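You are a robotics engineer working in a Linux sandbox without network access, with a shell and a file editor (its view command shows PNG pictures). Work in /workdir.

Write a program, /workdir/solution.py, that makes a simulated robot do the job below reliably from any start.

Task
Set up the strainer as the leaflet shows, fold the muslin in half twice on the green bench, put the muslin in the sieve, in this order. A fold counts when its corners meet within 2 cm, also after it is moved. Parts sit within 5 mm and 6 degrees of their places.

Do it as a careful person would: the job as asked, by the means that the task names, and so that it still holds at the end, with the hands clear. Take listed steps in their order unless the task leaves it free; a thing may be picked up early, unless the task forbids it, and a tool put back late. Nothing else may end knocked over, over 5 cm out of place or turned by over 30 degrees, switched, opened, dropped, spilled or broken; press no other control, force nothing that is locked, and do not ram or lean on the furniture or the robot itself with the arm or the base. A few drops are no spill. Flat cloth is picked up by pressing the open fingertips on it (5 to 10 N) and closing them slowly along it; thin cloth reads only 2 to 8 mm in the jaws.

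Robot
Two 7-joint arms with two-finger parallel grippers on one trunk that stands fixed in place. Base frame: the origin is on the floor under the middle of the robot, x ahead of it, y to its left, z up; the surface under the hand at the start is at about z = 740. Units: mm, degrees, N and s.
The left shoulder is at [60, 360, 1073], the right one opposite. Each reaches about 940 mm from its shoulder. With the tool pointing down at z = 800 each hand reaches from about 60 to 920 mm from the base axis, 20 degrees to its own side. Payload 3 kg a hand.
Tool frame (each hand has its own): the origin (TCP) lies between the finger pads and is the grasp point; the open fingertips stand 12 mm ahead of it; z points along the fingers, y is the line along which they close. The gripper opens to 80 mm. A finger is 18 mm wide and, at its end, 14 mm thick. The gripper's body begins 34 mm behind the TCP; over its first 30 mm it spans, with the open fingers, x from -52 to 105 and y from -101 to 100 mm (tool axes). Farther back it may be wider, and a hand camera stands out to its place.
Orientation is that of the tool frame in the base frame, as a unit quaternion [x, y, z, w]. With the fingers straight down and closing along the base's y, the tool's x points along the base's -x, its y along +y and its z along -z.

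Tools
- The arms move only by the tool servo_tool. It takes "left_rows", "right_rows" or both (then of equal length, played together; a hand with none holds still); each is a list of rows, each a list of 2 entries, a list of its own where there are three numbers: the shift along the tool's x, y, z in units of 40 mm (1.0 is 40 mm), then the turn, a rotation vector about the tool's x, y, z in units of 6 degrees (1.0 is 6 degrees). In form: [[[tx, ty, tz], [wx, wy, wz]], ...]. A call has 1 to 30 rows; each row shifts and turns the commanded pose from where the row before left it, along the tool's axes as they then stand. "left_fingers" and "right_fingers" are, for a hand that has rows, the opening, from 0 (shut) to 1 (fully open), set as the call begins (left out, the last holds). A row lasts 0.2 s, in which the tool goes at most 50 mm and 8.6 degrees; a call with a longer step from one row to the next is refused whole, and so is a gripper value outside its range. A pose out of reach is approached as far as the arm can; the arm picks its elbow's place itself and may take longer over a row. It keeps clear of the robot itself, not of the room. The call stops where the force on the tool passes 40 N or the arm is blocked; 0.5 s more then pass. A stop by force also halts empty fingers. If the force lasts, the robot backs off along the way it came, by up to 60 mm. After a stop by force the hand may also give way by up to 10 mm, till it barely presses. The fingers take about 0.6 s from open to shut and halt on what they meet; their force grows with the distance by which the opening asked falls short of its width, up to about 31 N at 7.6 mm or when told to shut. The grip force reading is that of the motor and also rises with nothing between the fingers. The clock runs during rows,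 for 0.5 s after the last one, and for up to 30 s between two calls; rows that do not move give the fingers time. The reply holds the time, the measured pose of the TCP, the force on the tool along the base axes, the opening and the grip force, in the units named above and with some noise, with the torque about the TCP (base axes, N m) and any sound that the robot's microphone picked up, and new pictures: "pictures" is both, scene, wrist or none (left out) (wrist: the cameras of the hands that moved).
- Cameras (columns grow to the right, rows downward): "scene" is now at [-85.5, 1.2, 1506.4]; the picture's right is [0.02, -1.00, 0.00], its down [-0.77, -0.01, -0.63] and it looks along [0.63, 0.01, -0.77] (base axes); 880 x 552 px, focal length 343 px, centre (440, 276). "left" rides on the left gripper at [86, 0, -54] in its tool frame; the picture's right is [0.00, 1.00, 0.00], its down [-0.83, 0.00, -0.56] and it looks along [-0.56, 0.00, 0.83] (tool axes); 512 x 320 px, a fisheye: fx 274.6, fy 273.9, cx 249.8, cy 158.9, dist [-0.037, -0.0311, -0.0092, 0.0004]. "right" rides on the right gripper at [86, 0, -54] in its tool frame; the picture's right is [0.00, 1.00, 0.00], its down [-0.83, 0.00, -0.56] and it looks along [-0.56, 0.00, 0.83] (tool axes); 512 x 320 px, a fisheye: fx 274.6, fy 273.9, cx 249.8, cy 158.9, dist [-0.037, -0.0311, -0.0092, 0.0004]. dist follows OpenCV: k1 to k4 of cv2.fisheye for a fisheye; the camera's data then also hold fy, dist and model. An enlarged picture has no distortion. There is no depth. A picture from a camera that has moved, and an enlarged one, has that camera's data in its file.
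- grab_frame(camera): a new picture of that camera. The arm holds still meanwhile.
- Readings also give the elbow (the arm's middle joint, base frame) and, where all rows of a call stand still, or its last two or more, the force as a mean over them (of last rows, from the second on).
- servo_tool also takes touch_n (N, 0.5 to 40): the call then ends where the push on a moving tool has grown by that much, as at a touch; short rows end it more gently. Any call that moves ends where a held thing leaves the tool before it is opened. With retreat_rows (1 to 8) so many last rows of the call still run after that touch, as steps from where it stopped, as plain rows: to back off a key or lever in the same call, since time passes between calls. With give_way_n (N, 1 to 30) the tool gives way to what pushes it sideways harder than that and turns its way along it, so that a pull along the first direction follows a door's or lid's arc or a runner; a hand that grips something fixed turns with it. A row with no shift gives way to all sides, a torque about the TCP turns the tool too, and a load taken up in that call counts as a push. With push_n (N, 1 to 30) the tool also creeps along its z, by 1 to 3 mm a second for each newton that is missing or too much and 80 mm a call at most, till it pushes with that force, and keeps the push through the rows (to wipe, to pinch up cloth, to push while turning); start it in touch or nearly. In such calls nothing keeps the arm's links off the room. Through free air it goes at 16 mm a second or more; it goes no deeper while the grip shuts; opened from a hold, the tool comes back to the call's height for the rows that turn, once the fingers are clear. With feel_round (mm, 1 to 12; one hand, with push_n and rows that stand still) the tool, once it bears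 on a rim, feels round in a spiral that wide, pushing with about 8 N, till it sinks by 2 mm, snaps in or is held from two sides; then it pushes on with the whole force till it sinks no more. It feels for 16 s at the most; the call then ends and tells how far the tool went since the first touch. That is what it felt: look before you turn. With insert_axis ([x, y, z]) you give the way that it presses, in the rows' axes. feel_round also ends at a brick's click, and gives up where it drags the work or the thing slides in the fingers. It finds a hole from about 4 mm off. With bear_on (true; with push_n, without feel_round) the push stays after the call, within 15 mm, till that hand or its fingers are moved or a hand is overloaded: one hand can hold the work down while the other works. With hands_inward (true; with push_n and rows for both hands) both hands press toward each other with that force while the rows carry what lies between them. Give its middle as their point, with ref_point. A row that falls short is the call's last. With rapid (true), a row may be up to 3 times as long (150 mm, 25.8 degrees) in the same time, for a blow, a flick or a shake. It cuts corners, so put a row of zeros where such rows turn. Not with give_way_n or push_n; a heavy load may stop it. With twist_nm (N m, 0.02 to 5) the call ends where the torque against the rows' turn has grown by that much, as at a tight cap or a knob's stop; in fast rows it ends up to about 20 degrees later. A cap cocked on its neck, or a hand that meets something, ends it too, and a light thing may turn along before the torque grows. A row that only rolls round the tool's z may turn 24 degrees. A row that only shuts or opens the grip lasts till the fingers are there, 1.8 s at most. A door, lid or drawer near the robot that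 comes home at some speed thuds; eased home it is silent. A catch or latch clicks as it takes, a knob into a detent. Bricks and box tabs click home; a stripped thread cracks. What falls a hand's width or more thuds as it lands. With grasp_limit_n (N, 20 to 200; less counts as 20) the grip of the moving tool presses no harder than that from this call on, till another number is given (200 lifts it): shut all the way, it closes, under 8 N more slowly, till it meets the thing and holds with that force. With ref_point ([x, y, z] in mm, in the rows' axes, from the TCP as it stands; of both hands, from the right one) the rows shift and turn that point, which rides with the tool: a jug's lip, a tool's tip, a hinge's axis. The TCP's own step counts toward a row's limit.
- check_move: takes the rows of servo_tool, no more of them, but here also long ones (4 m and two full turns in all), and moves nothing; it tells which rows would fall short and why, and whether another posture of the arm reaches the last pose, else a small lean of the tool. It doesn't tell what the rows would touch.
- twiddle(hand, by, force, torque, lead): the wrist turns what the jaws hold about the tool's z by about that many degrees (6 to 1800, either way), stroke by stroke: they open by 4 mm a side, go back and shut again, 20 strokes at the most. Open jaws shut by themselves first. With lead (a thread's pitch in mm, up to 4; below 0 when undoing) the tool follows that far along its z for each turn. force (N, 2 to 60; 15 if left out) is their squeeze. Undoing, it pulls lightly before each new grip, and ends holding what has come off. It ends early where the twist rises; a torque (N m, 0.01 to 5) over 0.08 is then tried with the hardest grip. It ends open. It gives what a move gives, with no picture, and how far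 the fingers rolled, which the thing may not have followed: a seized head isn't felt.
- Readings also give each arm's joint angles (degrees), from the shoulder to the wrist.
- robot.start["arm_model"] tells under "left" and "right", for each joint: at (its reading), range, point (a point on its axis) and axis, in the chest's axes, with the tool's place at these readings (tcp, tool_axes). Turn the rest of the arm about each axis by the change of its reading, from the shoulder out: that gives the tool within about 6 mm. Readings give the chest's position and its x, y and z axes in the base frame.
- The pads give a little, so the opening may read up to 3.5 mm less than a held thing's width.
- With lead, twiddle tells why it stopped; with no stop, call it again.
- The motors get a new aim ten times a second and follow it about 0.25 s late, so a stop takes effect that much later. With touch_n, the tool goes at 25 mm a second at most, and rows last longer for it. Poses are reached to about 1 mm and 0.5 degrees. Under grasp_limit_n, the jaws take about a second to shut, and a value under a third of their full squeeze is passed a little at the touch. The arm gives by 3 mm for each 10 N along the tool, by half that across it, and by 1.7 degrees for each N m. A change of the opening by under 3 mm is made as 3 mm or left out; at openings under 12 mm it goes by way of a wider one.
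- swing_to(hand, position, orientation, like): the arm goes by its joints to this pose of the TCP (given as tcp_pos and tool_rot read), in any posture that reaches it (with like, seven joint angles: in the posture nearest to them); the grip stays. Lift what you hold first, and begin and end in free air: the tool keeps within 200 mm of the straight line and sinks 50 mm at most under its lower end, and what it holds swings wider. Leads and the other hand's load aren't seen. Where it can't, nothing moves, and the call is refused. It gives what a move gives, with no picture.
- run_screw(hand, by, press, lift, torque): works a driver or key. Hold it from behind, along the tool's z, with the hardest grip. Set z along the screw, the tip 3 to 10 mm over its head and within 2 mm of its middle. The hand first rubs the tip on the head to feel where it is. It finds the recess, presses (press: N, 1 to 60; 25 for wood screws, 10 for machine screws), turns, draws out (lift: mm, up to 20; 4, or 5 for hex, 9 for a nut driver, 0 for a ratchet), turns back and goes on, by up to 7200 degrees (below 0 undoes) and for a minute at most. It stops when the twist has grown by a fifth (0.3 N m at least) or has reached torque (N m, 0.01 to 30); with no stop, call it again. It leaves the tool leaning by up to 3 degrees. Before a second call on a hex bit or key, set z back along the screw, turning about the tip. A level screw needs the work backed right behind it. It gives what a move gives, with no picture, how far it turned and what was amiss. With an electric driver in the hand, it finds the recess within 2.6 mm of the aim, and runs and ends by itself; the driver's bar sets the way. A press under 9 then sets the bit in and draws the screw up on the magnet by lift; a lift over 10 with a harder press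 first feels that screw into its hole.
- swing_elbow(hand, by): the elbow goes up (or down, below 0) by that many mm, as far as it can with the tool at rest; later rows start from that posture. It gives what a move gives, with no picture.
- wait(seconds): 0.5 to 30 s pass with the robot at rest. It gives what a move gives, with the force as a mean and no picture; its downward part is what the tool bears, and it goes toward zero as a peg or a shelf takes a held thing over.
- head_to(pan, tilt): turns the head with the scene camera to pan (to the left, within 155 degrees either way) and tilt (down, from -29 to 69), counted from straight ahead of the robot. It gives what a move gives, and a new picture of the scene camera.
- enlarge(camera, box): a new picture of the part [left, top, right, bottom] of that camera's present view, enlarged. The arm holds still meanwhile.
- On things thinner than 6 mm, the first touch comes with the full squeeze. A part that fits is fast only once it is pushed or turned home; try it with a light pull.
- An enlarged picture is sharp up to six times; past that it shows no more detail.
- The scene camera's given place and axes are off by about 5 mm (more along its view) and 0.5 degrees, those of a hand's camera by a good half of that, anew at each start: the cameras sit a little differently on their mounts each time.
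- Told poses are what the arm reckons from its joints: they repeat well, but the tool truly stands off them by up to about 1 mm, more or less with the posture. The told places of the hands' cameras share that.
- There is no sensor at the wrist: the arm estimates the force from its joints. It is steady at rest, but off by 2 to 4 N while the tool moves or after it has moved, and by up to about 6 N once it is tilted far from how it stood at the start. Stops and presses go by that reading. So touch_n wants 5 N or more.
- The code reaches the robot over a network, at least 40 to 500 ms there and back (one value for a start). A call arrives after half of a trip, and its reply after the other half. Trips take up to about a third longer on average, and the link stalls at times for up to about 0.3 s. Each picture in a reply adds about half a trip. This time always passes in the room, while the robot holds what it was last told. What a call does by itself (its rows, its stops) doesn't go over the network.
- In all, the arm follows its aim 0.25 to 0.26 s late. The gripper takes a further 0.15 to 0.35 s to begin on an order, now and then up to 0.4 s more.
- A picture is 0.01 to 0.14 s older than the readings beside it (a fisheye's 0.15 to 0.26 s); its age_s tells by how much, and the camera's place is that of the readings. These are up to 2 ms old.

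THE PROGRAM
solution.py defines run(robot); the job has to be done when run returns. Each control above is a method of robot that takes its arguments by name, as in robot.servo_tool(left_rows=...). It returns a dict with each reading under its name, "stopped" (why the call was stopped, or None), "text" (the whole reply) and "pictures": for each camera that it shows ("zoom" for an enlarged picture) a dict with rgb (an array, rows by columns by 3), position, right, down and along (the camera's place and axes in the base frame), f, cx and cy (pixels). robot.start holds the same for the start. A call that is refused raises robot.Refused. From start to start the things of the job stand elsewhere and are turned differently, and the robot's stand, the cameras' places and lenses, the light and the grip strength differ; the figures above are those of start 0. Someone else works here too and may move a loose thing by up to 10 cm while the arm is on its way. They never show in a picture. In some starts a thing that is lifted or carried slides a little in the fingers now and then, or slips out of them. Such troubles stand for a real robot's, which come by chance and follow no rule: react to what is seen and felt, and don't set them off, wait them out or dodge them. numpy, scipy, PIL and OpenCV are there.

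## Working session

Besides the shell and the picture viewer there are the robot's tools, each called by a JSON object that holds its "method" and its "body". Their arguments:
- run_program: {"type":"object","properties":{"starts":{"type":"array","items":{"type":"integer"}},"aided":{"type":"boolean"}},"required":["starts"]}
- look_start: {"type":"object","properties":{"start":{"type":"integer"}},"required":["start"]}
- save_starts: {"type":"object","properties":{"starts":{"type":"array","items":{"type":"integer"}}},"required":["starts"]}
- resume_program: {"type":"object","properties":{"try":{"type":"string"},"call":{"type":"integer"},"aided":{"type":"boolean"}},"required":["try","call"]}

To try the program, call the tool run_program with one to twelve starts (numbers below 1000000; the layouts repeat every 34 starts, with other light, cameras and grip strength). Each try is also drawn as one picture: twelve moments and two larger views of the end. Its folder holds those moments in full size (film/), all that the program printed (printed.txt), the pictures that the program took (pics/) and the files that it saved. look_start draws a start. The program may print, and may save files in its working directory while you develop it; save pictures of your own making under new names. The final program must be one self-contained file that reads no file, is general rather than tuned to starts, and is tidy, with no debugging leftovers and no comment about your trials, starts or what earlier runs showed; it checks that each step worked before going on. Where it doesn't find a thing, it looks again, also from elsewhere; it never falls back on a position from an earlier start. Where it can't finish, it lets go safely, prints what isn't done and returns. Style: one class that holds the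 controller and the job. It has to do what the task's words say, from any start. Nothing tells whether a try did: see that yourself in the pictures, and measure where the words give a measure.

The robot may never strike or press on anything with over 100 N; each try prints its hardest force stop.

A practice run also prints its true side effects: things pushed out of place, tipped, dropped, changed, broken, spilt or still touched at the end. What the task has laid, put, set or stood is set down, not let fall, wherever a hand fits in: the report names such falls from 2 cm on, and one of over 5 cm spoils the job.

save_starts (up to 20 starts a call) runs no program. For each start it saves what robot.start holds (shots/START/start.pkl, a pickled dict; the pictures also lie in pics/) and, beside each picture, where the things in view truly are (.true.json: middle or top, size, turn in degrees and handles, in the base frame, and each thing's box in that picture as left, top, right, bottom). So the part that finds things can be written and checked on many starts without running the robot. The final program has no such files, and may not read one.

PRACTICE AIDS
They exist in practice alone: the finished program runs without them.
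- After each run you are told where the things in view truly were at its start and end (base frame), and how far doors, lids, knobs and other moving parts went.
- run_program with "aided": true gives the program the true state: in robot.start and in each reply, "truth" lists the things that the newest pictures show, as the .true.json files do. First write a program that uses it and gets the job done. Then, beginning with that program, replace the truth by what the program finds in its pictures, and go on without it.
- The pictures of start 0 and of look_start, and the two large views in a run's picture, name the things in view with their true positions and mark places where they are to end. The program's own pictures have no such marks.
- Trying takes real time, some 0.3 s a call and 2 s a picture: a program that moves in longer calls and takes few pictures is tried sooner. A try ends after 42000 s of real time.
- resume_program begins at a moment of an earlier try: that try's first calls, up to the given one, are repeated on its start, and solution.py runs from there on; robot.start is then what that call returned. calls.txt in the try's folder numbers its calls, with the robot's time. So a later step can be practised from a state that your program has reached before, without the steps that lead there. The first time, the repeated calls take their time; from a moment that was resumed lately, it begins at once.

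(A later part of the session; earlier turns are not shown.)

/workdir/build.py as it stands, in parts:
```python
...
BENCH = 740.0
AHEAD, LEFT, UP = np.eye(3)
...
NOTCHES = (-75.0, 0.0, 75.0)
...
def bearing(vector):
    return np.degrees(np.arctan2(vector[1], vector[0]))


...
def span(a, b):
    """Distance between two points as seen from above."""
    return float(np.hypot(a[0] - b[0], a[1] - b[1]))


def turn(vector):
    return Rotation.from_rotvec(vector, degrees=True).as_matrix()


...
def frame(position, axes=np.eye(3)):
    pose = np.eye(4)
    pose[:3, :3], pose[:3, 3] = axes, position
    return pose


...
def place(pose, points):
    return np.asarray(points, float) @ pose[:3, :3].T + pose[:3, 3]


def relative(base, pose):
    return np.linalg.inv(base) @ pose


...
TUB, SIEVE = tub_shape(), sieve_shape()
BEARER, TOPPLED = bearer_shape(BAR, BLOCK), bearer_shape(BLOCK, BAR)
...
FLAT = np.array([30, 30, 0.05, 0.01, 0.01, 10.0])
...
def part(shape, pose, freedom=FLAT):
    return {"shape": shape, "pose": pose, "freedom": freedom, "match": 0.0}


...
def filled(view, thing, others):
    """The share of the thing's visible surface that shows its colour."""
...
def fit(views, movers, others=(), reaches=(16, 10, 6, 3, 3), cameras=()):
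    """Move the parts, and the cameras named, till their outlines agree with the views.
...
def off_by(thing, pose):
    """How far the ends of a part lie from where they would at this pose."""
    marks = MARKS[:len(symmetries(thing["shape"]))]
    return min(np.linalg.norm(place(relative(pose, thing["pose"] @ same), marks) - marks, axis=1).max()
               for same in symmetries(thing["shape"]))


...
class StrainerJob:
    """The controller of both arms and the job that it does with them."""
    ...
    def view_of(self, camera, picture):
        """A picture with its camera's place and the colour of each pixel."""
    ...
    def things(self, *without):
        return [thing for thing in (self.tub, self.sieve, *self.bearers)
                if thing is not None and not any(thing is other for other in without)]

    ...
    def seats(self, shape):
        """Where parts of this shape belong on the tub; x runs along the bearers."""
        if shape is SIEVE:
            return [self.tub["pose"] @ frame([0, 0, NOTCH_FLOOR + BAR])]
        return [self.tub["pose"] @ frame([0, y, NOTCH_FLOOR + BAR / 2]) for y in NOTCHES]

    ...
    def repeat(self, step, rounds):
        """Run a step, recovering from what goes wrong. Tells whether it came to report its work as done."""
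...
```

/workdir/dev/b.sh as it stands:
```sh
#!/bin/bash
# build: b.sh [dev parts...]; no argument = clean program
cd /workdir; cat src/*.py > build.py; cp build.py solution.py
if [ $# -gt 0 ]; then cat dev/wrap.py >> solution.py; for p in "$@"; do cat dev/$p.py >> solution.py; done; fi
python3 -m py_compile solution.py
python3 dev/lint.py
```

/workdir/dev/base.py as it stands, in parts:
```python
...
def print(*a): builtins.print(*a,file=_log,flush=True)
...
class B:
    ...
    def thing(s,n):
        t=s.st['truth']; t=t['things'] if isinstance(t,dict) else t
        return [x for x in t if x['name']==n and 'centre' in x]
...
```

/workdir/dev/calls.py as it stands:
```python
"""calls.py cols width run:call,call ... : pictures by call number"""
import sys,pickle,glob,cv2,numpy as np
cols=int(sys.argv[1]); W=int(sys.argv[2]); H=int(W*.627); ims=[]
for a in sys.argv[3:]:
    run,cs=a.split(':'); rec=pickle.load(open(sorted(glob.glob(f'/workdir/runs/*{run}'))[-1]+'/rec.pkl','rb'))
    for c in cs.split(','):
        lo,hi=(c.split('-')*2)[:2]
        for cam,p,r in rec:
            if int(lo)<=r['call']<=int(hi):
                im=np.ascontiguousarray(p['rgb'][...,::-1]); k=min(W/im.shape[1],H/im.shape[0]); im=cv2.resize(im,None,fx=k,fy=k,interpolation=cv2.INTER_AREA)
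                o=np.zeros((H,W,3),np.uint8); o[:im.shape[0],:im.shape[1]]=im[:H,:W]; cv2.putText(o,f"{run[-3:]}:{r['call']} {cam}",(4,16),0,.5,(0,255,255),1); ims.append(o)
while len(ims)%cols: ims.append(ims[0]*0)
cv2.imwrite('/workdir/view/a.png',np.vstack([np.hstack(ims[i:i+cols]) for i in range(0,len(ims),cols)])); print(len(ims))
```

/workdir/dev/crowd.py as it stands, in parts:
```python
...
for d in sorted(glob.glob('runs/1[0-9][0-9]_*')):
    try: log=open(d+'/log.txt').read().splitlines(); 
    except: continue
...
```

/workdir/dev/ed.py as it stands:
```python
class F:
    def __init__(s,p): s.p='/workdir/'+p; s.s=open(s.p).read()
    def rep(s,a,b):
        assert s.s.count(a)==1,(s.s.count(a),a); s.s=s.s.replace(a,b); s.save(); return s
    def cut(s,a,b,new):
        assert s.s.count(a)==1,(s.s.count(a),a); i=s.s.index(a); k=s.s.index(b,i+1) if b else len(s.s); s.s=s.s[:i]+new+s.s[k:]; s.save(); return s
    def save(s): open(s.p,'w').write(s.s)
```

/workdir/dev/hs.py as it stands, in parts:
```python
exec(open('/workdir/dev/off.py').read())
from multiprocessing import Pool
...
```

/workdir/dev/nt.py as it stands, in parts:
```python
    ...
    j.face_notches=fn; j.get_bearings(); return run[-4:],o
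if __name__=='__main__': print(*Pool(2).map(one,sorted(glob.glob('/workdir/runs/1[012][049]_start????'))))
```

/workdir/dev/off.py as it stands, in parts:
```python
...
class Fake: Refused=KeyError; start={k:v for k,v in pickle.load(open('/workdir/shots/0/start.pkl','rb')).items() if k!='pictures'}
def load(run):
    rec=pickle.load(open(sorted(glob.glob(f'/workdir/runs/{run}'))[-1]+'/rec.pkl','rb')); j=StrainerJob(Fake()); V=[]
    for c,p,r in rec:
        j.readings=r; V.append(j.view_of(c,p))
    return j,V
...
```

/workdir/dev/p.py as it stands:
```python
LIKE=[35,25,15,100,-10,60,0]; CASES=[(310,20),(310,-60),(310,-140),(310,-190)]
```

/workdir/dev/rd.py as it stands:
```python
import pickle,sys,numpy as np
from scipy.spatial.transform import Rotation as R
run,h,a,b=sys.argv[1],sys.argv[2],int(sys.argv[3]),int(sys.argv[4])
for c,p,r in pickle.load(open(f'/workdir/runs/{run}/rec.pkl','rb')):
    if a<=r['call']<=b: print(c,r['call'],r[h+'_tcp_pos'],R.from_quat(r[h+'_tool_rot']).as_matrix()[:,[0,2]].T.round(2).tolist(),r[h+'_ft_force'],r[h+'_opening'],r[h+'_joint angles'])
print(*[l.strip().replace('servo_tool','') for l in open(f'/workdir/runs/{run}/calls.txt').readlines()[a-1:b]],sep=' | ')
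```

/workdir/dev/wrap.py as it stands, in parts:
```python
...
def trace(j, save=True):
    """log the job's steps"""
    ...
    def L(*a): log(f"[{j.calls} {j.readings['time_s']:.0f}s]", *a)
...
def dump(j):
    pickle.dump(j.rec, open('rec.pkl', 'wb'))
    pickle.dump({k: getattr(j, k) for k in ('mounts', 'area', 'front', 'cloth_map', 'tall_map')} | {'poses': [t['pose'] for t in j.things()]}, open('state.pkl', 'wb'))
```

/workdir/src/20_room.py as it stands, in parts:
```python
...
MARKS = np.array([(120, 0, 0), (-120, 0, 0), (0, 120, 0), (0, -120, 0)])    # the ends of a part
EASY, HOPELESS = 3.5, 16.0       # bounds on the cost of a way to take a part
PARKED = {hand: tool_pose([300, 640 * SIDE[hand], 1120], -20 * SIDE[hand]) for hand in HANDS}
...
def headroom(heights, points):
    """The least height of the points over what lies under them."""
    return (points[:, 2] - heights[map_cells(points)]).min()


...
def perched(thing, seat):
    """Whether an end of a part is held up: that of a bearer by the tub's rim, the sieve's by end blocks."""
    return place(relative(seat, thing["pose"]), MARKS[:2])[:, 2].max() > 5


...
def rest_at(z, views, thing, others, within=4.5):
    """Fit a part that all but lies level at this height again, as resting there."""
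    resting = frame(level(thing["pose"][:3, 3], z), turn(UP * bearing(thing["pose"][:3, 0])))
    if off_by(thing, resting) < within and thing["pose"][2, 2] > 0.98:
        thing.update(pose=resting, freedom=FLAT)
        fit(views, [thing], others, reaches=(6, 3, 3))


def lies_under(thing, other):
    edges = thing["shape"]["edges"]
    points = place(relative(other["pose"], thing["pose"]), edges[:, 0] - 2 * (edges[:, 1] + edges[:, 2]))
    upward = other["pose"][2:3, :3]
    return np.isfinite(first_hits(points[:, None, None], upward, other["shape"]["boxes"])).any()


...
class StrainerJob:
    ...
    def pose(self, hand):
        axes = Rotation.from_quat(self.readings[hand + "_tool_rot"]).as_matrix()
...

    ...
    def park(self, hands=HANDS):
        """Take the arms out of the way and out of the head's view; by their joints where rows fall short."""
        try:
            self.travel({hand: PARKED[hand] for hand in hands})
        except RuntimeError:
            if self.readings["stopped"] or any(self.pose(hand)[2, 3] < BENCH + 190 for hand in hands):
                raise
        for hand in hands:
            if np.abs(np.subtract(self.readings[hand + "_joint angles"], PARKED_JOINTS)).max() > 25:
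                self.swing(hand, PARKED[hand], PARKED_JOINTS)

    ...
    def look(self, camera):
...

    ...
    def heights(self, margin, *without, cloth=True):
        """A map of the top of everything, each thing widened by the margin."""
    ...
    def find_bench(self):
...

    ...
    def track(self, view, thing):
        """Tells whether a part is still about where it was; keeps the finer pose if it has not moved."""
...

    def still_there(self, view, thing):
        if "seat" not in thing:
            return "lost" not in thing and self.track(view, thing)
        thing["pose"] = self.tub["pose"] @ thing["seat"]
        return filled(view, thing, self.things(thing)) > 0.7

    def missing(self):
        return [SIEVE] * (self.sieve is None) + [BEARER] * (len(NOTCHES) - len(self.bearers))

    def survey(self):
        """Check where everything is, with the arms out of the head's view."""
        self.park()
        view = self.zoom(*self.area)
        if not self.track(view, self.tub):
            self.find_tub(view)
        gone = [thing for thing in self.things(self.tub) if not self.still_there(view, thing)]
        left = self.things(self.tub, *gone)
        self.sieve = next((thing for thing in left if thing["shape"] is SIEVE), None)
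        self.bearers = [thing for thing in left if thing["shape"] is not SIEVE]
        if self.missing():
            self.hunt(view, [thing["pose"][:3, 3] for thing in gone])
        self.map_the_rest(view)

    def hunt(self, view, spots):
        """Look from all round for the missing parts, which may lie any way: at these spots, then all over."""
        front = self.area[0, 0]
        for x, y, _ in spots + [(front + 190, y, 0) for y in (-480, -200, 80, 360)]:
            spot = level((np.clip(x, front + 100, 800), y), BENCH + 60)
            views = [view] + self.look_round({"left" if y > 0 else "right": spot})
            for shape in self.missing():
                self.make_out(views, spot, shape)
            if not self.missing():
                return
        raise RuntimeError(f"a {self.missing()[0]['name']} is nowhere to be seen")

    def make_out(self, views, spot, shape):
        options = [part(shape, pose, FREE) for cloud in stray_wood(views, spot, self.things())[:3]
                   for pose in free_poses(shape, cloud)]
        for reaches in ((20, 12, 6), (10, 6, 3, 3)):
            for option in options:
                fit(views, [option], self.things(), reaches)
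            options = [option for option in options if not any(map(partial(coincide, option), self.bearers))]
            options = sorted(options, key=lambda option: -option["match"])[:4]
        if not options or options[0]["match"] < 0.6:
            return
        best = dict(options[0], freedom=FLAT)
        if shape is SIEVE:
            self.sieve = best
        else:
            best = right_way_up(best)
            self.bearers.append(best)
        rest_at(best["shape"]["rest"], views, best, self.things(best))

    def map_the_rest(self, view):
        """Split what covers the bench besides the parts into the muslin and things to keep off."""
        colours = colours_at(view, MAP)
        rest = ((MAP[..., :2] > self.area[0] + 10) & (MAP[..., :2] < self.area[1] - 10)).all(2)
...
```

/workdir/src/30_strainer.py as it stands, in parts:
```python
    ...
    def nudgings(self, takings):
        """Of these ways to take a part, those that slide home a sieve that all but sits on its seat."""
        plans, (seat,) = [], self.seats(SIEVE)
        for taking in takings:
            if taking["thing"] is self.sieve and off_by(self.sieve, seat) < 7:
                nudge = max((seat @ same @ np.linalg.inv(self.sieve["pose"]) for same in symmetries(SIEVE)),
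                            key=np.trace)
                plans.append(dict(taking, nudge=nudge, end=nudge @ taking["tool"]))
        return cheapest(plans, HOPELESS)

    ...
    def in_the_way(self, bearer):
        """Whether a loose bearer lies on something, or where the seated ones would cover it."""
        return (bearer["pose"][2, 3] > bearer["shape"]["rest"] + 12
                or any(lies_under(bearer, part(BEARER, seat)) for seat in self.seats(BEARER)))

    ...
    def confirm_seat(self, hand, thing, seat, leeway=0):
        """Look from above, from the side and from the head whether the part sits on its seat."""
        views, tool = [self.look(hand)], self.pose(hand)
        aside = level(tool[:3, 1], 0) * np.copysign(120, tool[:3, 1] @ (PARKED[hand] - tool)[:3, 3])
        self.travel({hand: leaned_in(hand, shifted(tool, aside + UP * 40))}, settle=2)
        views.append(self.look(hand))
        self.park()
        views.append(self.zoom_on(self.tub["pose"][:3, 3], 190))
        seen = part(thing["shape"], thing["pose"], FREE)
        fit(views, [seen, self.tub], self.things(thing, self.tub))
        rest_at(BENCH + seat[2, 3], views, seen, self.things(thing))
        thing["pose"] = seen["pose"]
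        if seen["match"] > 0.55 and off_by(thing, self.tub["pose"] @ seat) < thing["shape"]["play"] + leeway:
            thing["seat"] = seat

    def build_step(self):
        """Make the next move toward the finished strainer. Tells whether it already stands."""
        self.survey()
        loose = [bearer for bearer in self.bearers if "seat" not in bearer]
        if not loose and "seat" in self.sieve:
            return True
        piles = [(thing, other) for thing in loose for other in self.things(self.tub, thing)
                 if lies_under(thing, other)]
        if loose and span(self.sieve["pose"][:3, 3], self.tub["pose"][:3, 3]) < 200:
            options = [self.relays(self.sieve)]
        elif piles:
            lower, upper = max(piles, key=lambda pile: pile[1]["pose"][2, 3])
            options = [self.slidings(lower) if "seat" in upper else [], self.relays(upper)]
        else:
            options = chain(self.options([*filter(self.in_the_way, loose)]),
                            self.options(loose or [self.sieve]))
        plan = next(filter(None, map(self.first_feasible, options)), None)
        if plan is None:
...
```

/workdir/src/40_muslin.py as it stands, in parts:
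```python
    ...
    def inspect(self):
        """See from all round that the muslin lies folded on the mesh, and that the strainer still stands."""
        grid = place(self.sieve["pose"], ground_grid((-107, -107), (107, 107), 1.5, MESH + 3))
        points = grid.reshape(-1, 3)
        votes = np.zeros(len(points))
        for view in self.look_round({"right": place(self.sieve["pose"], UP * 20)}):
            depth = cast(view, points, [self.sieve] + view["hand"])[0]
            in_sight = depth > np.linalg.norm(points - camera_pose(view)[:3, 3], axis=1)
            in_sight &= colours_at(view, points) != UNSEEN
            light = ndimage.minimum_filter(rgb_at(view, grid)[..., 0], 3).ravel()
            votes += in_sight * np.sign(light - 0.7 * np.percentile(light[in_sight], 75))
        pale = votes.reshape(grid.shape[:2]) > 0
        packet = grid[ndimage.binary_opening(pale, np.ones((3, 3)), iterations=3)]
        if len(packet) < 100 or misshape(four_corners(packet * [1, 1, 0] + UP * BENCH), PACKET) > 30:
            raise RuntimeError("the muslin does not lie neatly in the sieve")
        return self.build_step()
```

```bash
cd /workdir && cat dev/off.py | head -30; sed -n '/def view_of/,/def find_bench/p' src/20_room.py; grep -n "def heights" -A22 src/20_room.py | cut -d- -f2-
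```

```text
import pickle,json,time,sys,glob
exec(''.join(open(f).read() for f in sorted(glob.glob('/workdir/src/*.py'))))
np.set_printoptions(precision=2,suppress=True,linewidth=200)
class Fake: Refused=KeyError; start={k:v for k,v in pickle.load(open('/workdir/shots/0/start.pkl','rb')).items() if k!='pictures'}
def load(run):
    rec=pickle.load(open(sorted(glob.glob(f'/workdir/runs/{run}'))[-1]+'/rec.pkl','rb')); j=StrainerJob(Fake()); V=[]
    for c,p,r in rec:
        j.readings=r; V.append(j.view_of(c,p))
    return j,V
def truth(s):
    T=json.load(open(f'/workdir/shots/{s%34}/pics/000_scene.true.json'))['things']; o=[]
    for n,sh,z in (('straining tub',TUB,740),('sieve',SIEVE,740),('wooden bearer',BEARER,759)):
        o+=[part(sh,frame(level(t['centre'],z),turn(UP*t['yaw']))) for t in T if t['name']==n and 'centre' in t]
    return o
def draw(v,things,k=1,edges=True):
    im=cv2.resize(np.ascontiguousarray(v['rgb'][...,::-1]),None,fx=k,fy=k,interpolation=cv2.INTER_CUBIC)
    for t in things:
        P,N,px=outline(v,t,things)
        if not len(P): continue
        o,f=find_edges(v,t['shape']['colour'],P,N,np.maximum(3,4*px))
        for u,w in zip(*project(v,P)): cv2.circle(im,(int((u+.5)*k),int((w+.5)*k)),1,(0,0,255),-1)
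        if edges:
            for u,w in zip(*project(v,(P+N*o[:,None])[f])): cv2.circle(im,(int((u+.5)*k),int((w+.5)*k)),1,(255,255,0),-1)
    return im
def tile(ims,cols,name='a'):
    H=max(i.shape[0] for i in ims); W=max(i.shape[1] for i in ims)
    ims=[cv2.copyMakeBorder(i,0,H-i.shape[0],0,W-i.shape[1],0) for i in ims]
    while len(ims)%cols: ims.append(ims[0]*0)
    cv2.imwrite(f'/workdir/view/{name}.png',np.vstack([np.hstack(ims[i:i+cols]) for i in range(0,len(ims),cols)]))
def state(run):
    def view_of(self, camera, picture):
        """A picture with its camera's place and the colour of each pixel."""
        smooth = cv2.GaussianBlur(np.float32(picture["rgb"]), (0, 0), 0.7)
        logs = np.log(smooth + 4)
        tint = logs[..., ::2] - logs[..., 1:2]
        green = (tint.sum(2) < -0.35) & (tint[..., 0] < -0.1) & (tint[..., 1] < -0.05)
        if green.mean() > 0.02:
            self.bench_tints[camera] = np.median(tint[green], 0)
        if camera not in self.bench_tints:
            raise RuntimeError("the green bench is not in view")
        tint -= self.bench_tints[camera]
        colours = TINT_COLOURS[((TINTS ** 2).sum(1) - 2 * tint @ TINTS.T).argmin(2)]
        colours[smooth.max(2) < 14] = UNSEEN
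        axes = Rotation.from_matrix(np.transpose([picture[k] for k in ("right", "down", "along")]))
        view = dict(picture, camera=camera, mount=self.mounts[camera], hand=[], smooth=smooth,
                    told=frame(picture["position"], axes.as_matrix()), colours=colours)
        if camera in HANDS:
            view["hand"] = [part(hand_shape(self.opening(camera)), self.pose(camera))]
        else:
            colours[self.arms_mask(view) & ndimage.binary_opening(colours == CREAM, iterations=2)] = UNSEEN
        return view

    def look(self, camera):
        return self.view_of(camera, self.robot.grab_frame(camera=camera)["pictures"][camera])

    def zoom(self, low, high):
        """The head's enlarged view of a rectangle of the bench and what stands on it."""
        corners = list(product(*zip(low[:2], high[:2]), (BENCH, BENCH + 90)))
        columns, rows = project(self.overview, corners)
        height, width = self.overview["colours"].shape
        box = np.clip([columns.min(), rows.min(), columns.max(), rows.max()], 0, [width, height] * 2)
        reply = self.robot.enlarge(camera="scene", box=box.astype(int).tolist())
        return self.view_of("scene", reply["pictures"]["zoom"])

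    def zoom_on(self, point, radius):
        return self.zoom(point - radius, point + radius)

    def things(self, *without):
        return [thing for thing in (self.tub, self.sieve, *self.bearers)
                if thing is not None and not any(thing is other for other in without)]

    def heights(self, margin, *without, cloth=True):
        """A map of the top of everything, each thing widened by the margin."""
        heights = np.full(self.tall_map.shape, BENCH, np.float32)
        if cloth:
            heights[self.cloth_map] += 30
        rise = np.cumsum(self.tall_map, axis=0)[self.tall_map] * MAP_CELL
        heights[self.tall_map] = np.minimum(TALL_FRONT + rise, TALL)
        for hand in HANDS:
            cv2.circle(heights, np.int32(map_cells(shoulder(hand))[::-1]), int(100 / MAP_CELL), TALL, -1)
        for thing in self.things(*without):
            for box in thing["shape"]["boxes"]:
                corners = place(thing["pose"], list(product(*box.T)))
                layer = np.zeros_like(heights)
                cv2.fillConvexPoly(layer, cv2.convexHull(np.int32(map_cells(corners)[::-1]).T.copy()),
                                   corners[:, 2].max())
                heights = np.maximum(heights, layer)
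        size = 2 * round(margin / MAP_CELL) + 1
        return cv2.dilate(heights, cv2.getStructuringElement(cv2.MORPH_ELLIPSE, (size, size)))

    def find_bench(self):
387:    def heights(self, margin, *without, cloth=True):
        """A map of the top of everything, each thing widened by the margin."""
        heights = np.full(self.tall_map.shape, BENCH, np.float32)
        if cloth:
            heights[self.cloth_map] += 30
        rise = np.cumsum(self.tall_map, axis=0)[self.tall_map] * MAP_CELL
        heights[self.tall_map] = np.minimum(TALL_FRONT + rise, TALL)
        for hand in HANDS:
            cv2.circle(heights, np.int32(map_cells(shoulder(hand))[::-1]), int(100 / MAP_CELL), TALL, -1)
        for thing in self.things(*without):
            for box in thing["shape"]["boxes"]:
                corners = place(thing["pose"], list(product(*box.T)))
                layer = np.zeros_like(heights)
                cv2.fillConvexPoly(layer, cv2.convexHull(np.int32(map_cells(corners)[::-1]).T.copy()),
                                   corners[:, 2].max())
                heights = np.maximum(heights, layer)
        size = 2 * round(margin / MAP_CELL) + 1
        return cv2.dilate(heights, cv2.getStructuringElement(cv2.MORPH_ELLIPSE, (size, size)))

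    def find_bench(self):
        green = ndimage.binary_opening(colours_at(self.overview, MAP) == GREEN, iterations=4)
        pieces, _ = ndimage.label(green)
        points = MAP[green & (np.bincount(pieces.ravel())[pieces] > 0.15 * green.sum())]
```

```bash
cd /workdir && cat > dev/seatchk.py <<'E'
exec(open('/workdir/dev/off.py').read())
import re,ast
from multiprocessing import Pool
def one(d):
    log=open(d+'/log.txt').read().splitlines(); rec=pickle.load(open(d+'/rec.pkl','rb'))
    j=StrainerJob(Fake()); out=[]
    m=[l for l in log if 'mounts' in l][-1]; M=ast.literal_eval(m[m.index('{'):m.index('}')+1])
    for k in M: j.mounts[k][:]=M[k]
    yaw=float(re.findall(r'\[([^\]]*)\]',m[m.index('}'):])[1].split()[0]); ncov=0
    for l in log:
        if '] survey' not in l: continue
        call=int(l[1:].split()[0]); P=[np.array(x.split(),float) for x in re.findall(r'\[([-\d ]*)\]\d',l)]
        if not any(p[2]==814 for p in P[2:]): continue
        cov=span(P[1],P[0])<200; ncov+=cov
        if cov and ncov>1 and l not in log[-3:]: continue
        c,p,r=[x for x in rec if x[0]=='scene' and x[2]['call']<=call][-1]; j.readings=r; v=j.view_of(c,p)
        j.tub=part(TUB,frame(P[0],turn(UP*yaw))); j.sieve=None; j.bearers=[]
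        t=dict(j.tub); fit([v],[t],[],reaches=(8,4,3)); yaw=bearing(t['pose'][:3,0]); j.tub['pose']=frame(P[0],turn(UP*yaw))
        j.bearers=[part(BEARER,s) for s in j.seats(BEARER) if any(np.linalg.norm(p-s[:3,3])<6 for p in P[2:])]
        if cov:
            if P[1][2]!=823: continue
            j.sieve=part(SIEVE,j.seats(SIEVE)[0])
        for b in j.bearers:
            f=filled(v,b,j.things(b)); s=dict(b); fit([v],[s],j.things(b),reaches=(8,4,3))
            s2=dict(b,freedom=FLAT*1e-3); fit([v],[s2],j.things(b),reaches=(3,))
            out.append((int(cov),round(off_by(s,b['pose']),1),round(s['match'],2),round(s2['match'],2),round(f,2),d[-13:],call))
    return out
if __name__=='__main__':
    O=sum(Pool(4).map(one,sorted(glob.glob('runs/12[279]_*')+glob.glob('runs/13[06]_*'))),[])
    O=[tuple(float(x) if isinstance(x,np.floating) else x for x in o) for o in O]
    for cov in (0,1):
        o=[x for x in O if x[0]==cov]; print(cov,len(o))
        for k,s in ((1,-1),(3,1),(4,1)): print(*sorted(o,key=lambda x:s*x[k])[:5],sep='\n'); print()
E
time python3 dev/seatchk.py
```

```text
0 534
(0, 16.0, 0.75, 0.24, 0.77, '136_start6120', 140)
(0, 8.9, 0.29, 0.22, 1.0, '127_start5102', 129)
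(0, 7.2, 0.25, 0.21, 1.0, '136_start6122', 121)
(0, 2.8, 0.97, 0.89, 1.0, '136_start6125', 115)
(0, 2.7, 0.92, 0.94, 1.0, '136_start6121', 99)

(0, 7.2, 0.25, 0.21, 1.0, '136_start6122', 121)
(0, 8.9, 0.29, 0.22, 1.0, '127_start5102', 129)
(0, 16.0, 0.75, 0.24, 0.77, '136_start6120', 140)
(0, 1.9, 0.76, 0.77, 1.0, '127_start5102', 129)
(0, 2.2, 0.92, 0.78, 1.0, '136_start6120', 40)

(0, 16.0, 0.75, 0.24, 0.77, '136_start6120', 140)
(0, 0.5, 0.97, 0.97, 0.97, '127_start5104', 92)
(0, 0.7, 0.96, 0.95, 0.98, '122_start4102', 36)
(0, 1.1, 0.94, 0.93, 0.98, '122_start4102', 62)
(0, 0.6, 0.95, 0.93, 0.98, '122_start4102', 88)

1 342
(1, 25.4, 0.0, 0.0, 1.0, '130_start5129', 230)
(1, 14.8, 0.48, 0.47, 1.0, '127_start5101', 222)
(1, 11.1, 0.45, 0.44, 1.0, '122_start4102', 220)
(1, 11.0, 0.65, 0.69, 1.0, '122_start4112', 265)
(1, 10.9, 0.57, 0.45, 1.0, '130_start5124', 277)

(1, 25.4, 0.0, 0.0, 1.0, '130_start5129', 230)
(1, 1.6, 0.08, 0.14, 1.0, '136_start6122', 195)
(1, 0.7, 0.12, 0.2, 1.0, '136_start6122', 195)
(1, 7.1, 0.75, 0.21, 0.89, '122_start4110', 273)
(1, 3.2, 0.38, 0.27, 0.96, '127_start5111', 136)

(1, 8.0, 0.45, 0.32, 0.84, '122_start4110', 273)
(1, 7.1, 0.75, 0.21, 0.89, '122_start4110', 273)
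(1, 7.4, 0.44, 0.34, 0.94, '122_start4110', 273)
(1, 5.3, 0.81, 0.36, 0.94, '127_start5104', 129)
(1, 5.2, 0.8, 0.58, 0.96, '122_start4110', 160)

real	0m21.245s
user	0m36.015s
sys	0m3.759s
```

```bash
cd /workdir && grep -E "^\[(12[0-9]) " runs/127_start5102/log.txt runs/136_start6122/log.txt | cut -c1-190; python3 dev/calls.py 2 880 127_start5102:129 136_start6122:121
```

```text
runs/127_start5102/log.txt:[129 222s] survey [ 615 -386  740]0.89 [637 266 740]0.98 [ 639 -314  814]0.97 [ 591 -457  814]0.97 [ 615 -386  814]0.97
runs/136_start6122/log.txt:[121 197s] survey [ 615 -384  740]0.83 [636 266 740]0.98 [ 615 -384  814]0.95 [ 591 -455  814]0.97 [ 640 -313  814]0.95
runs/136_start6122/log.txt:[122 197s] take r sieve 636 266 740 g 0 0 
2
```

View /workdir/view/a.png

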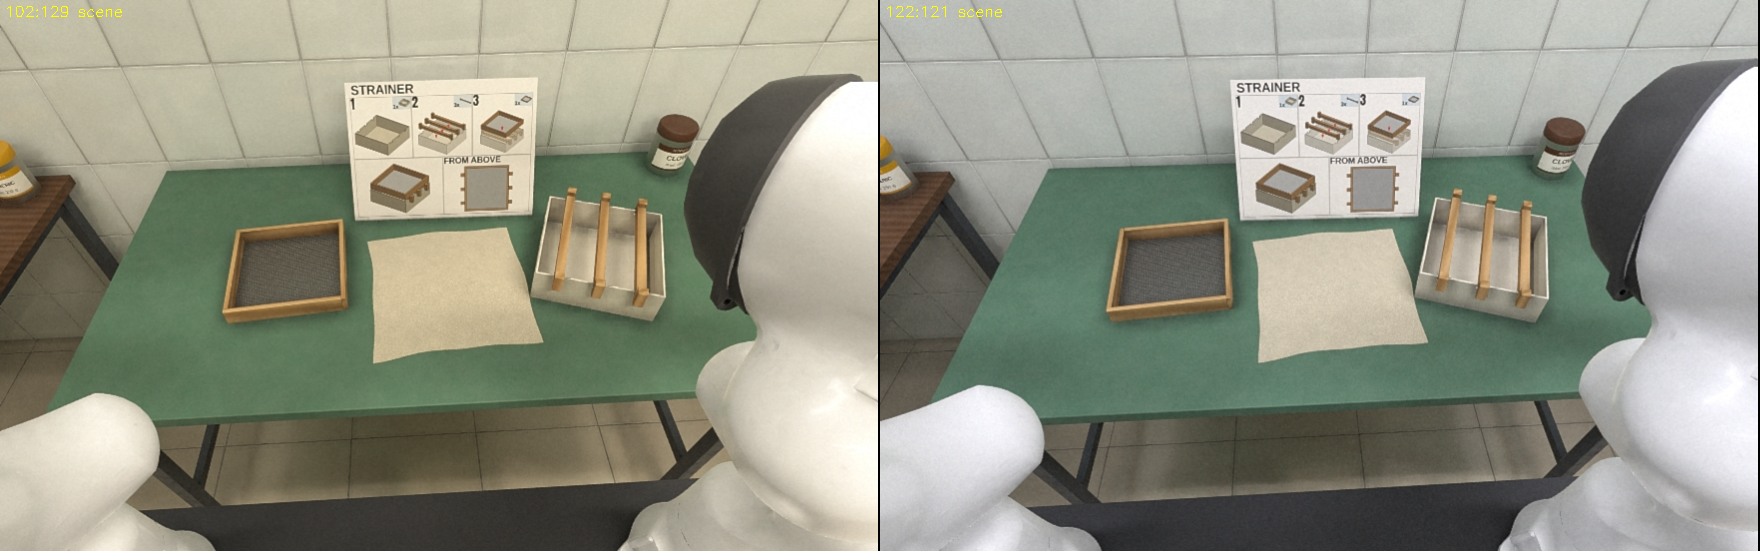

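```bash
cd /workdir && python3 dev/rd.py 136_start6122 right 86 135 | cut -c1-32,80-200 | head -24; sed -n 116,123p runs/136_start6122/calls.txt | tr '\n' '|'; grep -E "^\[(9[0-9]|1[0-4][0-9]) " runs/136_start6122/log.txt | cut -c1-170
```

```text
scene 89 [299.1, -638.8, 1119.6].4, -2.3, -0.2] 31.8 [-33.9, -35.5, -13.3, 144.4, -8.0, 70.2, -61.8]
right 92 [364.0, -292.1, 888.9] 4, 0.1] 59.8 [-27.9, -26.4, 50.8, 169.6, 38.4, 34.1, 76.5]
right 94 [364.6, -292.5, 796.5]  0.1] 31.8 [-73.0, -37.6, 107.3, 162.0, 83.1, 35.9, 47.1]
right 97 [365.4, -292.4, 759.7] , -0.3] 17.8 [-82.3, -42.8, 118.9, 158.3, 93.3, 36.7, 40.6]
right 100 [581.7, -294.3, 858.8], -1.3, -1.7] 17.8 [-111.9, -33.5, 120.5, 129.2, 44.8, 42.0, -3.7]
right 104 [581.6, -293.6, 823.5] -0.4, 0.8] 17.8 [-116.3, -37.2, 126.3, 128.4, 50.4, 39.1, -8.2]
right 106 [582.1, -292.5, 816.7] -2.1, 6.7] 17.8 [-116.9, -38.3, 127.2, 127.8, 51.4, 39.2, -8.5]
right 110 [582.6, -292.0, 817.6] -2.1, -1.2] 17.8 [-116.6, -38.4, 126.9, 127.8, 51.5, 39.4, -8.3]
right 112 [581.9, -291.9, 814.9]4, -1.1, 8.8] 17.8 [-116.9, -38.9, 127.1, 127.4, 52.0, 39.8, -8.6]
right 113 [581.9, -291.9, 814.9]4, -1.1, 8.8] 17.8 [-116.9, -38.9, 127.1, 127.4, 52.0, 39.8, -8.6]
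right 116 [581.4, -291.5, 953.6].1, 0.1] 31.8 [-96.3, -25.5, 101.8, 128.9, 33.1, 50.6, 3.1]
right 118 [542.8, -404.7, 993.5].1, -2.3] 31.8 [-84.1, -21.7, 77.0, 135.4, 26.8, 52.9, -6.2]
scene 120 [300.0, -639.7, 1120.3, -0.1, -0.3] 31.8 [-72.4, -36.2, 19.5, 143.6, 12.1, 71.5, -80.4]
scene 121 [300.0, -639.7, 1120.3, -0.1, -0.3] 31.8 [-72.4, -36.2, 19.5, 143.6, 12.1, 71.5, -80.4]
right 124 [525.6, 253.5, 886.7]  0.1, -0.7] 59.8 [-99.5, -65.8, 128.4, 60.8, 48.6, 73.1, -60.6]
right 126 [522.7, 254.9, 799.4] .5, -1.8] 23.1 [-100.5, -73.3, 131.1, 59.5, 51.6, 66.8, -60.8]
right 129 [523.1, 254.6, 760.6] .7, 0.8] 9.1 [-102.0, -77.3, 132.4, 56.8, 52.8, 64.6, -60.4]
scene 130 [523.1, 254.6, 760.6] .7, 0.8] 9.1 [-102.0, -77.3, 132.4, 56.8, 52.8, 64.6, -60.4]
86 137.2 s  | 87 139.4 s  | 88 1_move | 91 151.2 s  | 92 151.4 s grab_frame | 93 153.9 s  | 94 154.0 s grab_frame | 95 156.3 s  | 96 158.2 s  | 97 158.3 
116 191.3 s grab_frame|117 193.6 s servo_tool|118 193.8 s grab_frame|119 196.9 s servo_tool|120 197.1 s enlarge|121 197.5 s enlarge|122 198.0 s check_move|123 205.1 s servo_tool|[90 146s] take r bearer 365 -354 759 g -62 0 
[104 168s]   rub 2.0 [ 0.1 -1.4  8.5] [ 0.1 -0.2  0.2]
[110 180s]   rub 2.6 [ 0.1 -0.7  3.4] [-0.2 -2.   0.1]
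[121 197s] survey [ 615 -384  740]0.83 [636 266 740]0.98 [ 615 -384  814]0.95 [ 591 -455  814]0.97 [ 640 -313  814]0.95
[122 197s] take r sieve 636 266 740 g 0 0 
[132 213s] STOP stopped in row 5 (right hand): the held thing left the tool; the commanded pose is now the measured one
[132 214s] PRINT Setback: stopped in row 5 (right hand): the held thing left the tool; the commanded pose is now the measured one
[136 223s] hunt [612. 185. 795.]
[142 238s]   found [617.2 227.6 740. ] [10.5 -0.   0. ] m0.96 [ 639.8 -312.7  814. ] [-18.9   0.   -0. ] m0.95
[142 238s] survey [ 615 -384  740]0.94 [617 228 740]0.96 [ 615 -384  814]0.95 [ 591 -455  814]0.97 [ 640 -313  814]0.95
[149 238s] take l sieve 617 228 740 g 0 0 [615. 246.]
```

```bash
cd /workdir && python3 - <<'E'
exec(open('/workdir/dev/ed.py').read())
f=F('src/20_room.py')
f.rep('''def lies_under(thing, other):
    edges = thing["shape"]["edges"]
    points = place(relative(other["pose"], thing["pose"]), edges[:, 0] - 2 * (edges[:, 1] + edges[:, 2]))
''','''def lies_under(thing, other):
    """Whether lifting a part would lift another; of one that is seated, whether it might."""
    edges = thing["shape"]["edges"]
    points = edges[:, 0] + (5 if "seat" in other else -2) * (edges[:, 1] + edges[:, 2])
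    points = place(relative(other["pose"], thing["pose"]), points)
''')
f.rep('''            if self.readings["stopped"] or any(self.pose(hand)[2, 3] < BENCH + 190 for hand in hands):
                raise
''','''            around = np.minimum(self.heights(200), BENCH + 130)
            tools = np.array([self.pose(hand)[:3, 3] for hand in hands])
            if self.readings["stopped"] or headroom(around, tools) < 60:
                raise
''')
f.rep('PARKED_JOINTS)).max() > 25:','PARKED_JOINTS)).max() > 16:')
f.rep('''        return filled(view, thing, self.things(thing)) > 0.7

    def missing(self):
        return [SIEVE] * (self.sieve is None) + [BEARER] * (len(NOTCHES) - len(self.bearers))
''','''        seen = dict(thing)
        in_place = self.covered() or self.track(view, seen) and off_by(seen, thing["pose"]) < 5
        return in_place and filled(view, thing, self.things(thing)) > 0.7

    def missing(self):
        return [SIEVE] * (self.sieve is None) + [BEARER] * (len(NOTCHES) - len(self.bearers))

    def covered(self):
        """Whether the sieve lies on the tub and hides the bearers."""
        return self.sieve is not None and span(self.sieve["pose"][:3, 3], self.tub["pose"][:3, 3]) < 200

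    def stands(self):
        return not self.missing() and all("seat" in thing for thing in self.things(self.tub))
''')
f.rep('''        if self.missing():
            self.hunt(view, [thing["pose"][:3, 3] for thing in gone])
        self.map_the_rest(view)
''','''        if self.missing() and not self.covered():
            self.hunt(view, [thing["pose"][:3, 3] for thing in gone])
        self.map_the_rest(view)
''')
f.rep('''            if not self.missing():
                return
''','''            if not self.missing() or self.covered():
                return
''')
f.rep('''        rest_at(best["shape"]["rest"], views, best, self.things(best))
''','''        rest_at(best["shape"]["rest"], views, best, self.things(best))
        for seat in self.seats(BEARER):
            if best["shape"] is BEARER and off_by(best, seat) < BEARER["play"]:
                best["seat"] = relative(self.tub["pose"], seat)
''')
f=F('src/30_strainer.py')
f.rep('''any(lies_under(bearer, part(BEARER, seat)) for seat in self.seats(BEARER)))''',
      '''any(lies_under(bearer, dict(part(BEARER, seat), seat=seat)) for seat in self.seats(BEARER)))''')
f.rep('''            thing["seat"] = seat

''','''            thing["seat"] = seat
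        thing["blocked"] = perched(thing, self.tub["pose"] @ seat)

''')
f.rep('''        loose = [bearer for bearer in self.bearers if "seat" not in bearer]
        if not loose and "seat" in self.sieve:
            return True
''','''        if self.stands():
            return True
        loose = [bearer for bearer in self.bearers if "seat" not in bearer]
''')
f.rep('''        if loose and span(self.sieve["pose"][:3, 3], self.tub["pose"][:3, 3]) < 200:
''','''        if self.covered() and (loose or self.missing() or self.sieve.pop("blocked", False)):
''')
f=F('src/40_muslin.py')
f.rep('''        return self.build_step()
''','''        self.survey()
        return self.stands()
''')
E
dev/b.sh full; grep -n "def let_go" -A14 src/90_job.py | head -0; sed -n '/def find_tub/,/def track/p' src/20_room.py
```

```text
    def find_tub(self, view):
        """Search the bench for the tub with whatever has been seated on it."""
        riders = [thing for thing in self.things() if "seat" in thing]
        options = [part(TUB, pose) for pose in
                   likely_poses(view, TUB, [CREAM, WOOD] if self.tub else [CREAM], self.area, [], 3)]
        for option in options:
            if self.tub:
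                option["pose"] = max((option["pose"] @ same for same in symmetries(TUB)),
                                     key=lambda pose: pose[:3, 0] @ self.tub["pose"][:3, 0])
            for reaches in ((24, 16, 10), (6, 3, 3)):
                seated = [part(rider["shape"], option["pose"] @ rider["seat"]) for rider in riders]
                fit([view], [option], seated, reaches)
        options = [option for option in options if option["match"] > 0.5]
        if not options:
            raise RuntimeError("the tub is not to be seen")
        self.tub = max(options, key=lambda option: option["match"])
        if not riders:
            self.face_notches([view])

    def face_notches(self, views):
        """Of the tub's two pairs of walls, settle on the one that shows the notches."""
        options = [part(TUB, self.tub["pose"] @ frame(0, turn(UP * yaw))) for yaw in (0, 90)]
        for option in options:
            fit(views, [option], reaches=(3, 3))
        self.tub.update(max(options, key=lambda option: option["match"]))

    def track(self, view, thing):
```

```bash
cd /workdir && python3 - <<'E'
exec(open('/workdir/dev/ed.py').read())
f=F('src/30_strainer.py')
f.rep('''        if seen["match"] > 0.55 and off_by(thing, self.tub["pose"] @ seat) < thing["shape"]["play"] + leeway:
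            thing["seat"] = seat
        thing["blocked"] = perched(thing, self.tub["pose"] @ seat)
''','''        off = off_by(thing, self.tub["pose"] @ seat)
        thing["blocked"] = off > NUDGE
        if seen["match"] > 0.55 and off < thing["shape"]["play"] + leeway:
            thing["seat"] = seat
''')
f.rep('off_by(self.sieve, seat) < 7:','off_by(self.sieve, seat) < NUDGE:')
f=F('src/20_room.py')
f.rep('''EASY, HOPELESS''','''NUDGE = 7.0                      # the most by which the sieve is slid on the bearers
EASY, HOPELESS''')
E
cat > dev/x7.py <<'E'
def run(robot):
    j=StrainerJob(robot); trace(j)
    for k,v in {'scene': [-1.43, 5.73, 7.39, -0.11, -0.2, 0.67], 'left': [1.2, -2.72, 7.46, 0.03, 0.16, -0.07], 'right': [1.79, 3.91, -3.92, 0.0, -0.02, 0.25]}.items(): j.mounts[k][:]=v
    j.overview=j.look('scene'); j.find_bench()
    j.tub=part(TUB,frame([552.5,-412,740],turn(UP*18.1)))
    j.bearers=[dict(part(BEARER,s),seat=relative(j.tub['pose'],s)) for s in j.seats(BEARER)]
    j.sieve=dict(part(SIEVE,frame([556,-412,833.4],turn(UP*18.2))),blocked=True)
    try: j.L(j.repeat(j.build_step,12)); 
    except Exception: log(*[l for l in traceback.format_exc().splitlines() if "^" not in l][-3:])
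    finally: dump(j)
E
dev/b.sh x7
```

```text
(no output)
```

{"method": "resume_program", "body": {"try": "136_start6120", "call": 191}}

```text
start 6120: the program ran to its end; ended at 486 s after 122 calls; force stops 0; side effects: none; picture: runs/139_start6120/film.png
truly, at the start (base frame, mm): straining tub middle [554.0, -413.0, 777.0], turned 18.0 degrees; wooden bearer middle [400.0, 216.0, 759.0], turned -91.0 degrees; wooden bearer middle [351.0, -52.0, 759.0], turned -86.0 degrees; wooden bearer middle [363.0, -492.0, 759.0], turned 87.0 degrees; sieve middle [610.0, 241.0, 758.0], turned -105.0 degrees; muslin middle [567.0, -97.0, 750.0], its own corners [[417.0, -2.0, 741.0], [474.0, -237.0, 741.0], [684.0, -193.0, 741.0], [659.0, 52.0, 741.0]], 57% lying open; green bench top [670.0, -100.0, 740.0], turned -90.0 degrees; sieve top [610.0, 241.0, 744.0], turned -105.0 degrees; leaflet middle [851.0, -154.0, 873.0], turned -95.0 degrees
truly, at the end (base frame, mm): straining tub middle [553.0, -412.0, 777.0], turned 18.0 degrees; wooden bearer middle [553.0, -413.0, 814.0], turned -162.0 degrees; wooden bearer middle [576.0, -483.0, 814.0], turned -162.0 degrees; wooden bearer middle [531.0, -341.0, 814.0], turned 18.0 degrees; sieve middle [554.0, -414.0, 841.0], turned 18.0 degrees; muslin middle [567.0, -97.0, 750.0], its own corners [[417.0, -2.0, 741.0], [474.0, -237.0, 741.0], [684.0, -193.0, 741.0], [659.0, 52.0, 741.0]], 57% lying open; green bench top [670.0, -100.0, 740.0], turned -90.0 degrees; sieve top [554.0, -414.0, 827.0], turned 18.0 degrees
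```

```bash
cd /workdir && cut -c1-170 runs/139*/log.txt
```

```text
[2 297s] survey [ 552 -412  740]0.94 [ 556 -412  833]0.95 [ 576 -483  814]0.00 [ 529 -341  814]0.00
[3 297s] take r sieve 556 -412 833 g 0 0 [ 765. -652.]
[8 307s] PRINT Setback: the hand met something on its way to the sieve
[11 312s] survey [ 552 -412  740]0.95 [ 557 -413  833]0.95 [ 576 -483  814]0.00 [ 529 -341  814]0.00
[12 312s] take r sieve 557 -413 833 g 0 0 [ 765. -652.]
[17 322s] PRINT Setback: the hand met something on its way to the sieve
[20 327s] survey [ 552 -412  740]0.92 [ 558 -412  833]0.94 [ 576 -483  814]0.00 [ 529 -341  814]0.00
[21 327s] take r sieve 558 -412 833 g 0 0 [ 765. -652.]
[40 357s] hunt
[46 371s]   found [ 765. -652.  740.] [90.  0.  0.] m0.81 [ 558.5 -410.7  818.6] [18.2  2.5 -0.2] m0.98
[46 371s] survey [ 552 -412  740]0.93 [ 765 -652  740]0.81 [ 576 -483  814]0.00 [ 529 -341  814]0.00 [ 558 -411  819]0.98
[47 371s] take r bearer 558 -411 819 g -62 0 
[63 394s]   rub 2.0 [ 0.2 -0.4  4.1] [-0.2 -1.6  0.2]
[74 411s] survey [ 552 -412  740]0.96 [ 765 -652  740]0.81 [ 575 -484  814]0.00 [ 530 -341  814]0.00 [ 552 -412  814]0.98
[75 411s] take r sieve 765 -652 740 g 0 0 
[85 424s] STOP stopped in row 4 (right hand): the held thing left the tool; the commanded pose is now the measured one
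[85 426s] PRINT Setback: stopped in row 4 (right hand): the held thing left the tool; the commanded pose is now the measured one
[88 431s] hunt [ 751. -633.  846.]
[94 445s]   found [ 768.3 -651.7  740. ] [90.5 -0.   0. ] m0.94 [ 552.4 -412.5  814. ] [17.8 -0.   0. ] m0.98
[94 445s] survey [ 552 -412  740]0.95 [ 768 -652  740]0.94 [ 575 -484  814]0.00 [ 530 -341  814]0.00 [ 552 -412  814]0.98
[95 445s] take r sieve 768 -652 740 g 0 0 
[121 486s]   seated [ 0.4 -1.2  0. ] [ 0.2  0.  -0. ] m0.94
[122 486s] survey [ 552 -413  740]0.97 [ 552 -413  823]0.94 [ 575 -484  814]0.00 [ 529 -341  814]0.00 [ 552 -413  814]0.98
[122 486s] True
```

```bash
cd /workdir && python3 dev/rd.py 139_start6120 right 1 30 | cut -c1-170 | head -n -1; python3 dev/calls.py 3 560 139_start6120:7,16,25; grep -v "^ " runs/139*/log.txt | head -0; grep -c "met something" runs/1[0-3]*/log.txt | grep -v ":0"; sed -n 196,201p runs/139*/calls.txt
```

```text
scene 1 [299.5, -639.4, 1120.5] [[-0.94, -0.34, -0.0], [0.0, -0.0, -1.0]] [-1.7, 0.3, -1.4] 23.0 [-55.1, -34.4, 4.9, 144.2, 3.1, 69.9, -72.3]
scene 2 [299.5, -639.4, 1120.5] [[-0.94, -0.34, -0.0], [0.0, -0.0, -1.0]] [-1.7, 0.3, -1.4] 23.0 [-55.1, -34.4, 4.9, 144.2, 3.1, 69.9, -72.3]
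right 5 [448.3, -447.9, 983.9] [[0.31, -0.95, -0.01], [-0.01, 0.0, -1.0]] [-0.8, 0.9, -1.2] 60.0 [-24.2, -18.9, 11.7, 152.4, 5.3, 46.6, -124.8]
right 7 [449.7, -448.3, 892.2] [[0.31, -0.95, 0.0], [-0.0, -0.0, -1.0]] [-0.9, -0.1, -0.6] 23.0 [-24.6, -5.3, 12.2, 156.2, 1.8, 29.1, -121.9]
scene 11 [299.7, -640.1, 1119.9] [[-0.94, -0.34, 0.0], [-0.0, -0.0, -1.0]] [-1.2, 0.5, -1.7] 23.0 [-53.9, -34.1, 3.9, 144.0, 2.1, 70.1, -71.3]
right 14 [450.9, -448.7, 985.1] [[-0.31, 0.95, -0.0], [0.01, -0.0, -1.0]] [-0.8, 1.0, -1.1] 60.0 [-61.9, -27.9, 50.1, 151.3, 27.8, 50.5, 38.3]
right 16 [449.7, -447.8, 892.0] [[-0.31, 0.95, 0.0], [0.0, 0.0, -1.0]] [0.5, 0.5, -0.6] 23.0 [-71.5, -10.1, 62.0, 155.7, 17.7, 30.4, 46.6]
scene 20 [299.8, -640.6, 1120.5] [[-0.94, -0.34, 0.0], [-0.0, -0.0, -1.0]] [-1.3, 0.6, -0.6] 23.0 [-56.2, -34.1, 5.8, 143.9, 3.2, 70.1, -72.6]
right 23 [524.9, -303.7, 984.4] [[-0.95, -0.31, -0.0], [0.0, 0.0, -1.0]] [0.5, -0.5, -1.6] 60.0 [-45.6, -10.9, 52.3, 140.1, 12.0, 47.2, -20.1]
right 25 [520.7, -304.7, 892.5] [[-0.95, -0.31, 0.0], [-0.0, 0.0, -1.0]] [0.4, 0.8, 0.0] 23.0 [-46.6, 6.6, 52.4, 144.1, -9.6, 32.3, -4.3]
right 28 [520.3, -304.3, 854.7] [[-0.95, -0.32, 0.0], [-0.0, -0.0, -1.0]] [-1.3, 0.8, -0.6] 9.0 [-43.4, 14.7, 47.1, 143.6, -23.1, 28.3, 4.9]
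scene 29 [520.3, -304.3, 854.7] [[-0.95, -0.32, 0.0], [-0.0, -0.0, -1.0]] [-1.3, 0.8, -0.6] 9.0 [-43.4, 14.7, 47.1, 143.6, -23.1, 28.3, 4.9]
3
runs/108_start1007/log.txt:1
runs/114_start3018/log.txt:9
runs/136_start6120/log.txt:1
runs/139_start6120/log.txt:2
196 302.2 s grab_frame
197 304.1 s servo_tool
198 304.2 s grab_frame
199 306.8 s servo_tool
200 308.5 s servo_tool
201 311.8 s servo_tool
```

View /workdir/view/a.png

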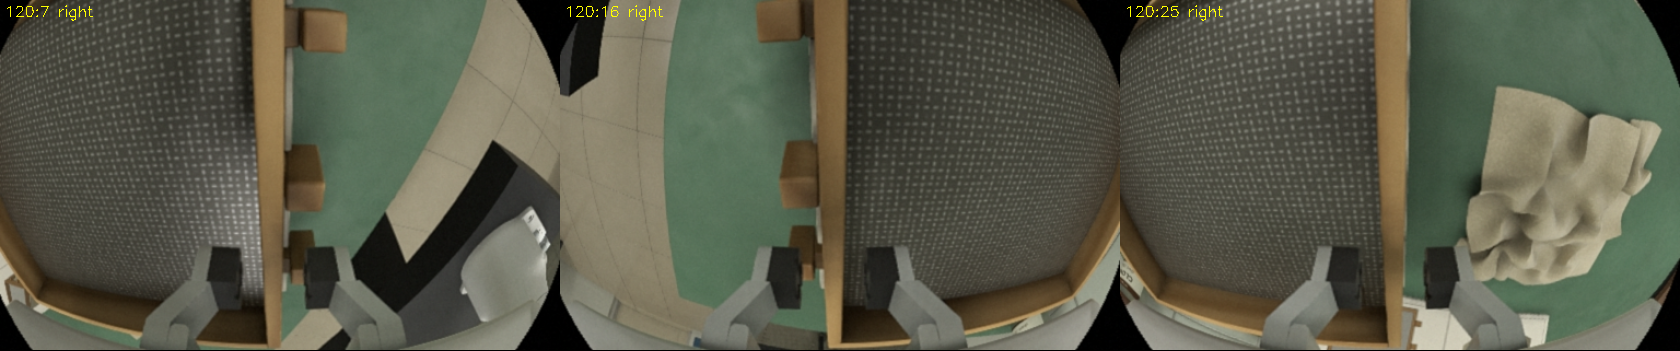

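```bash
cd /workdir && dev/b.sh full
```

```text
(no output)
```

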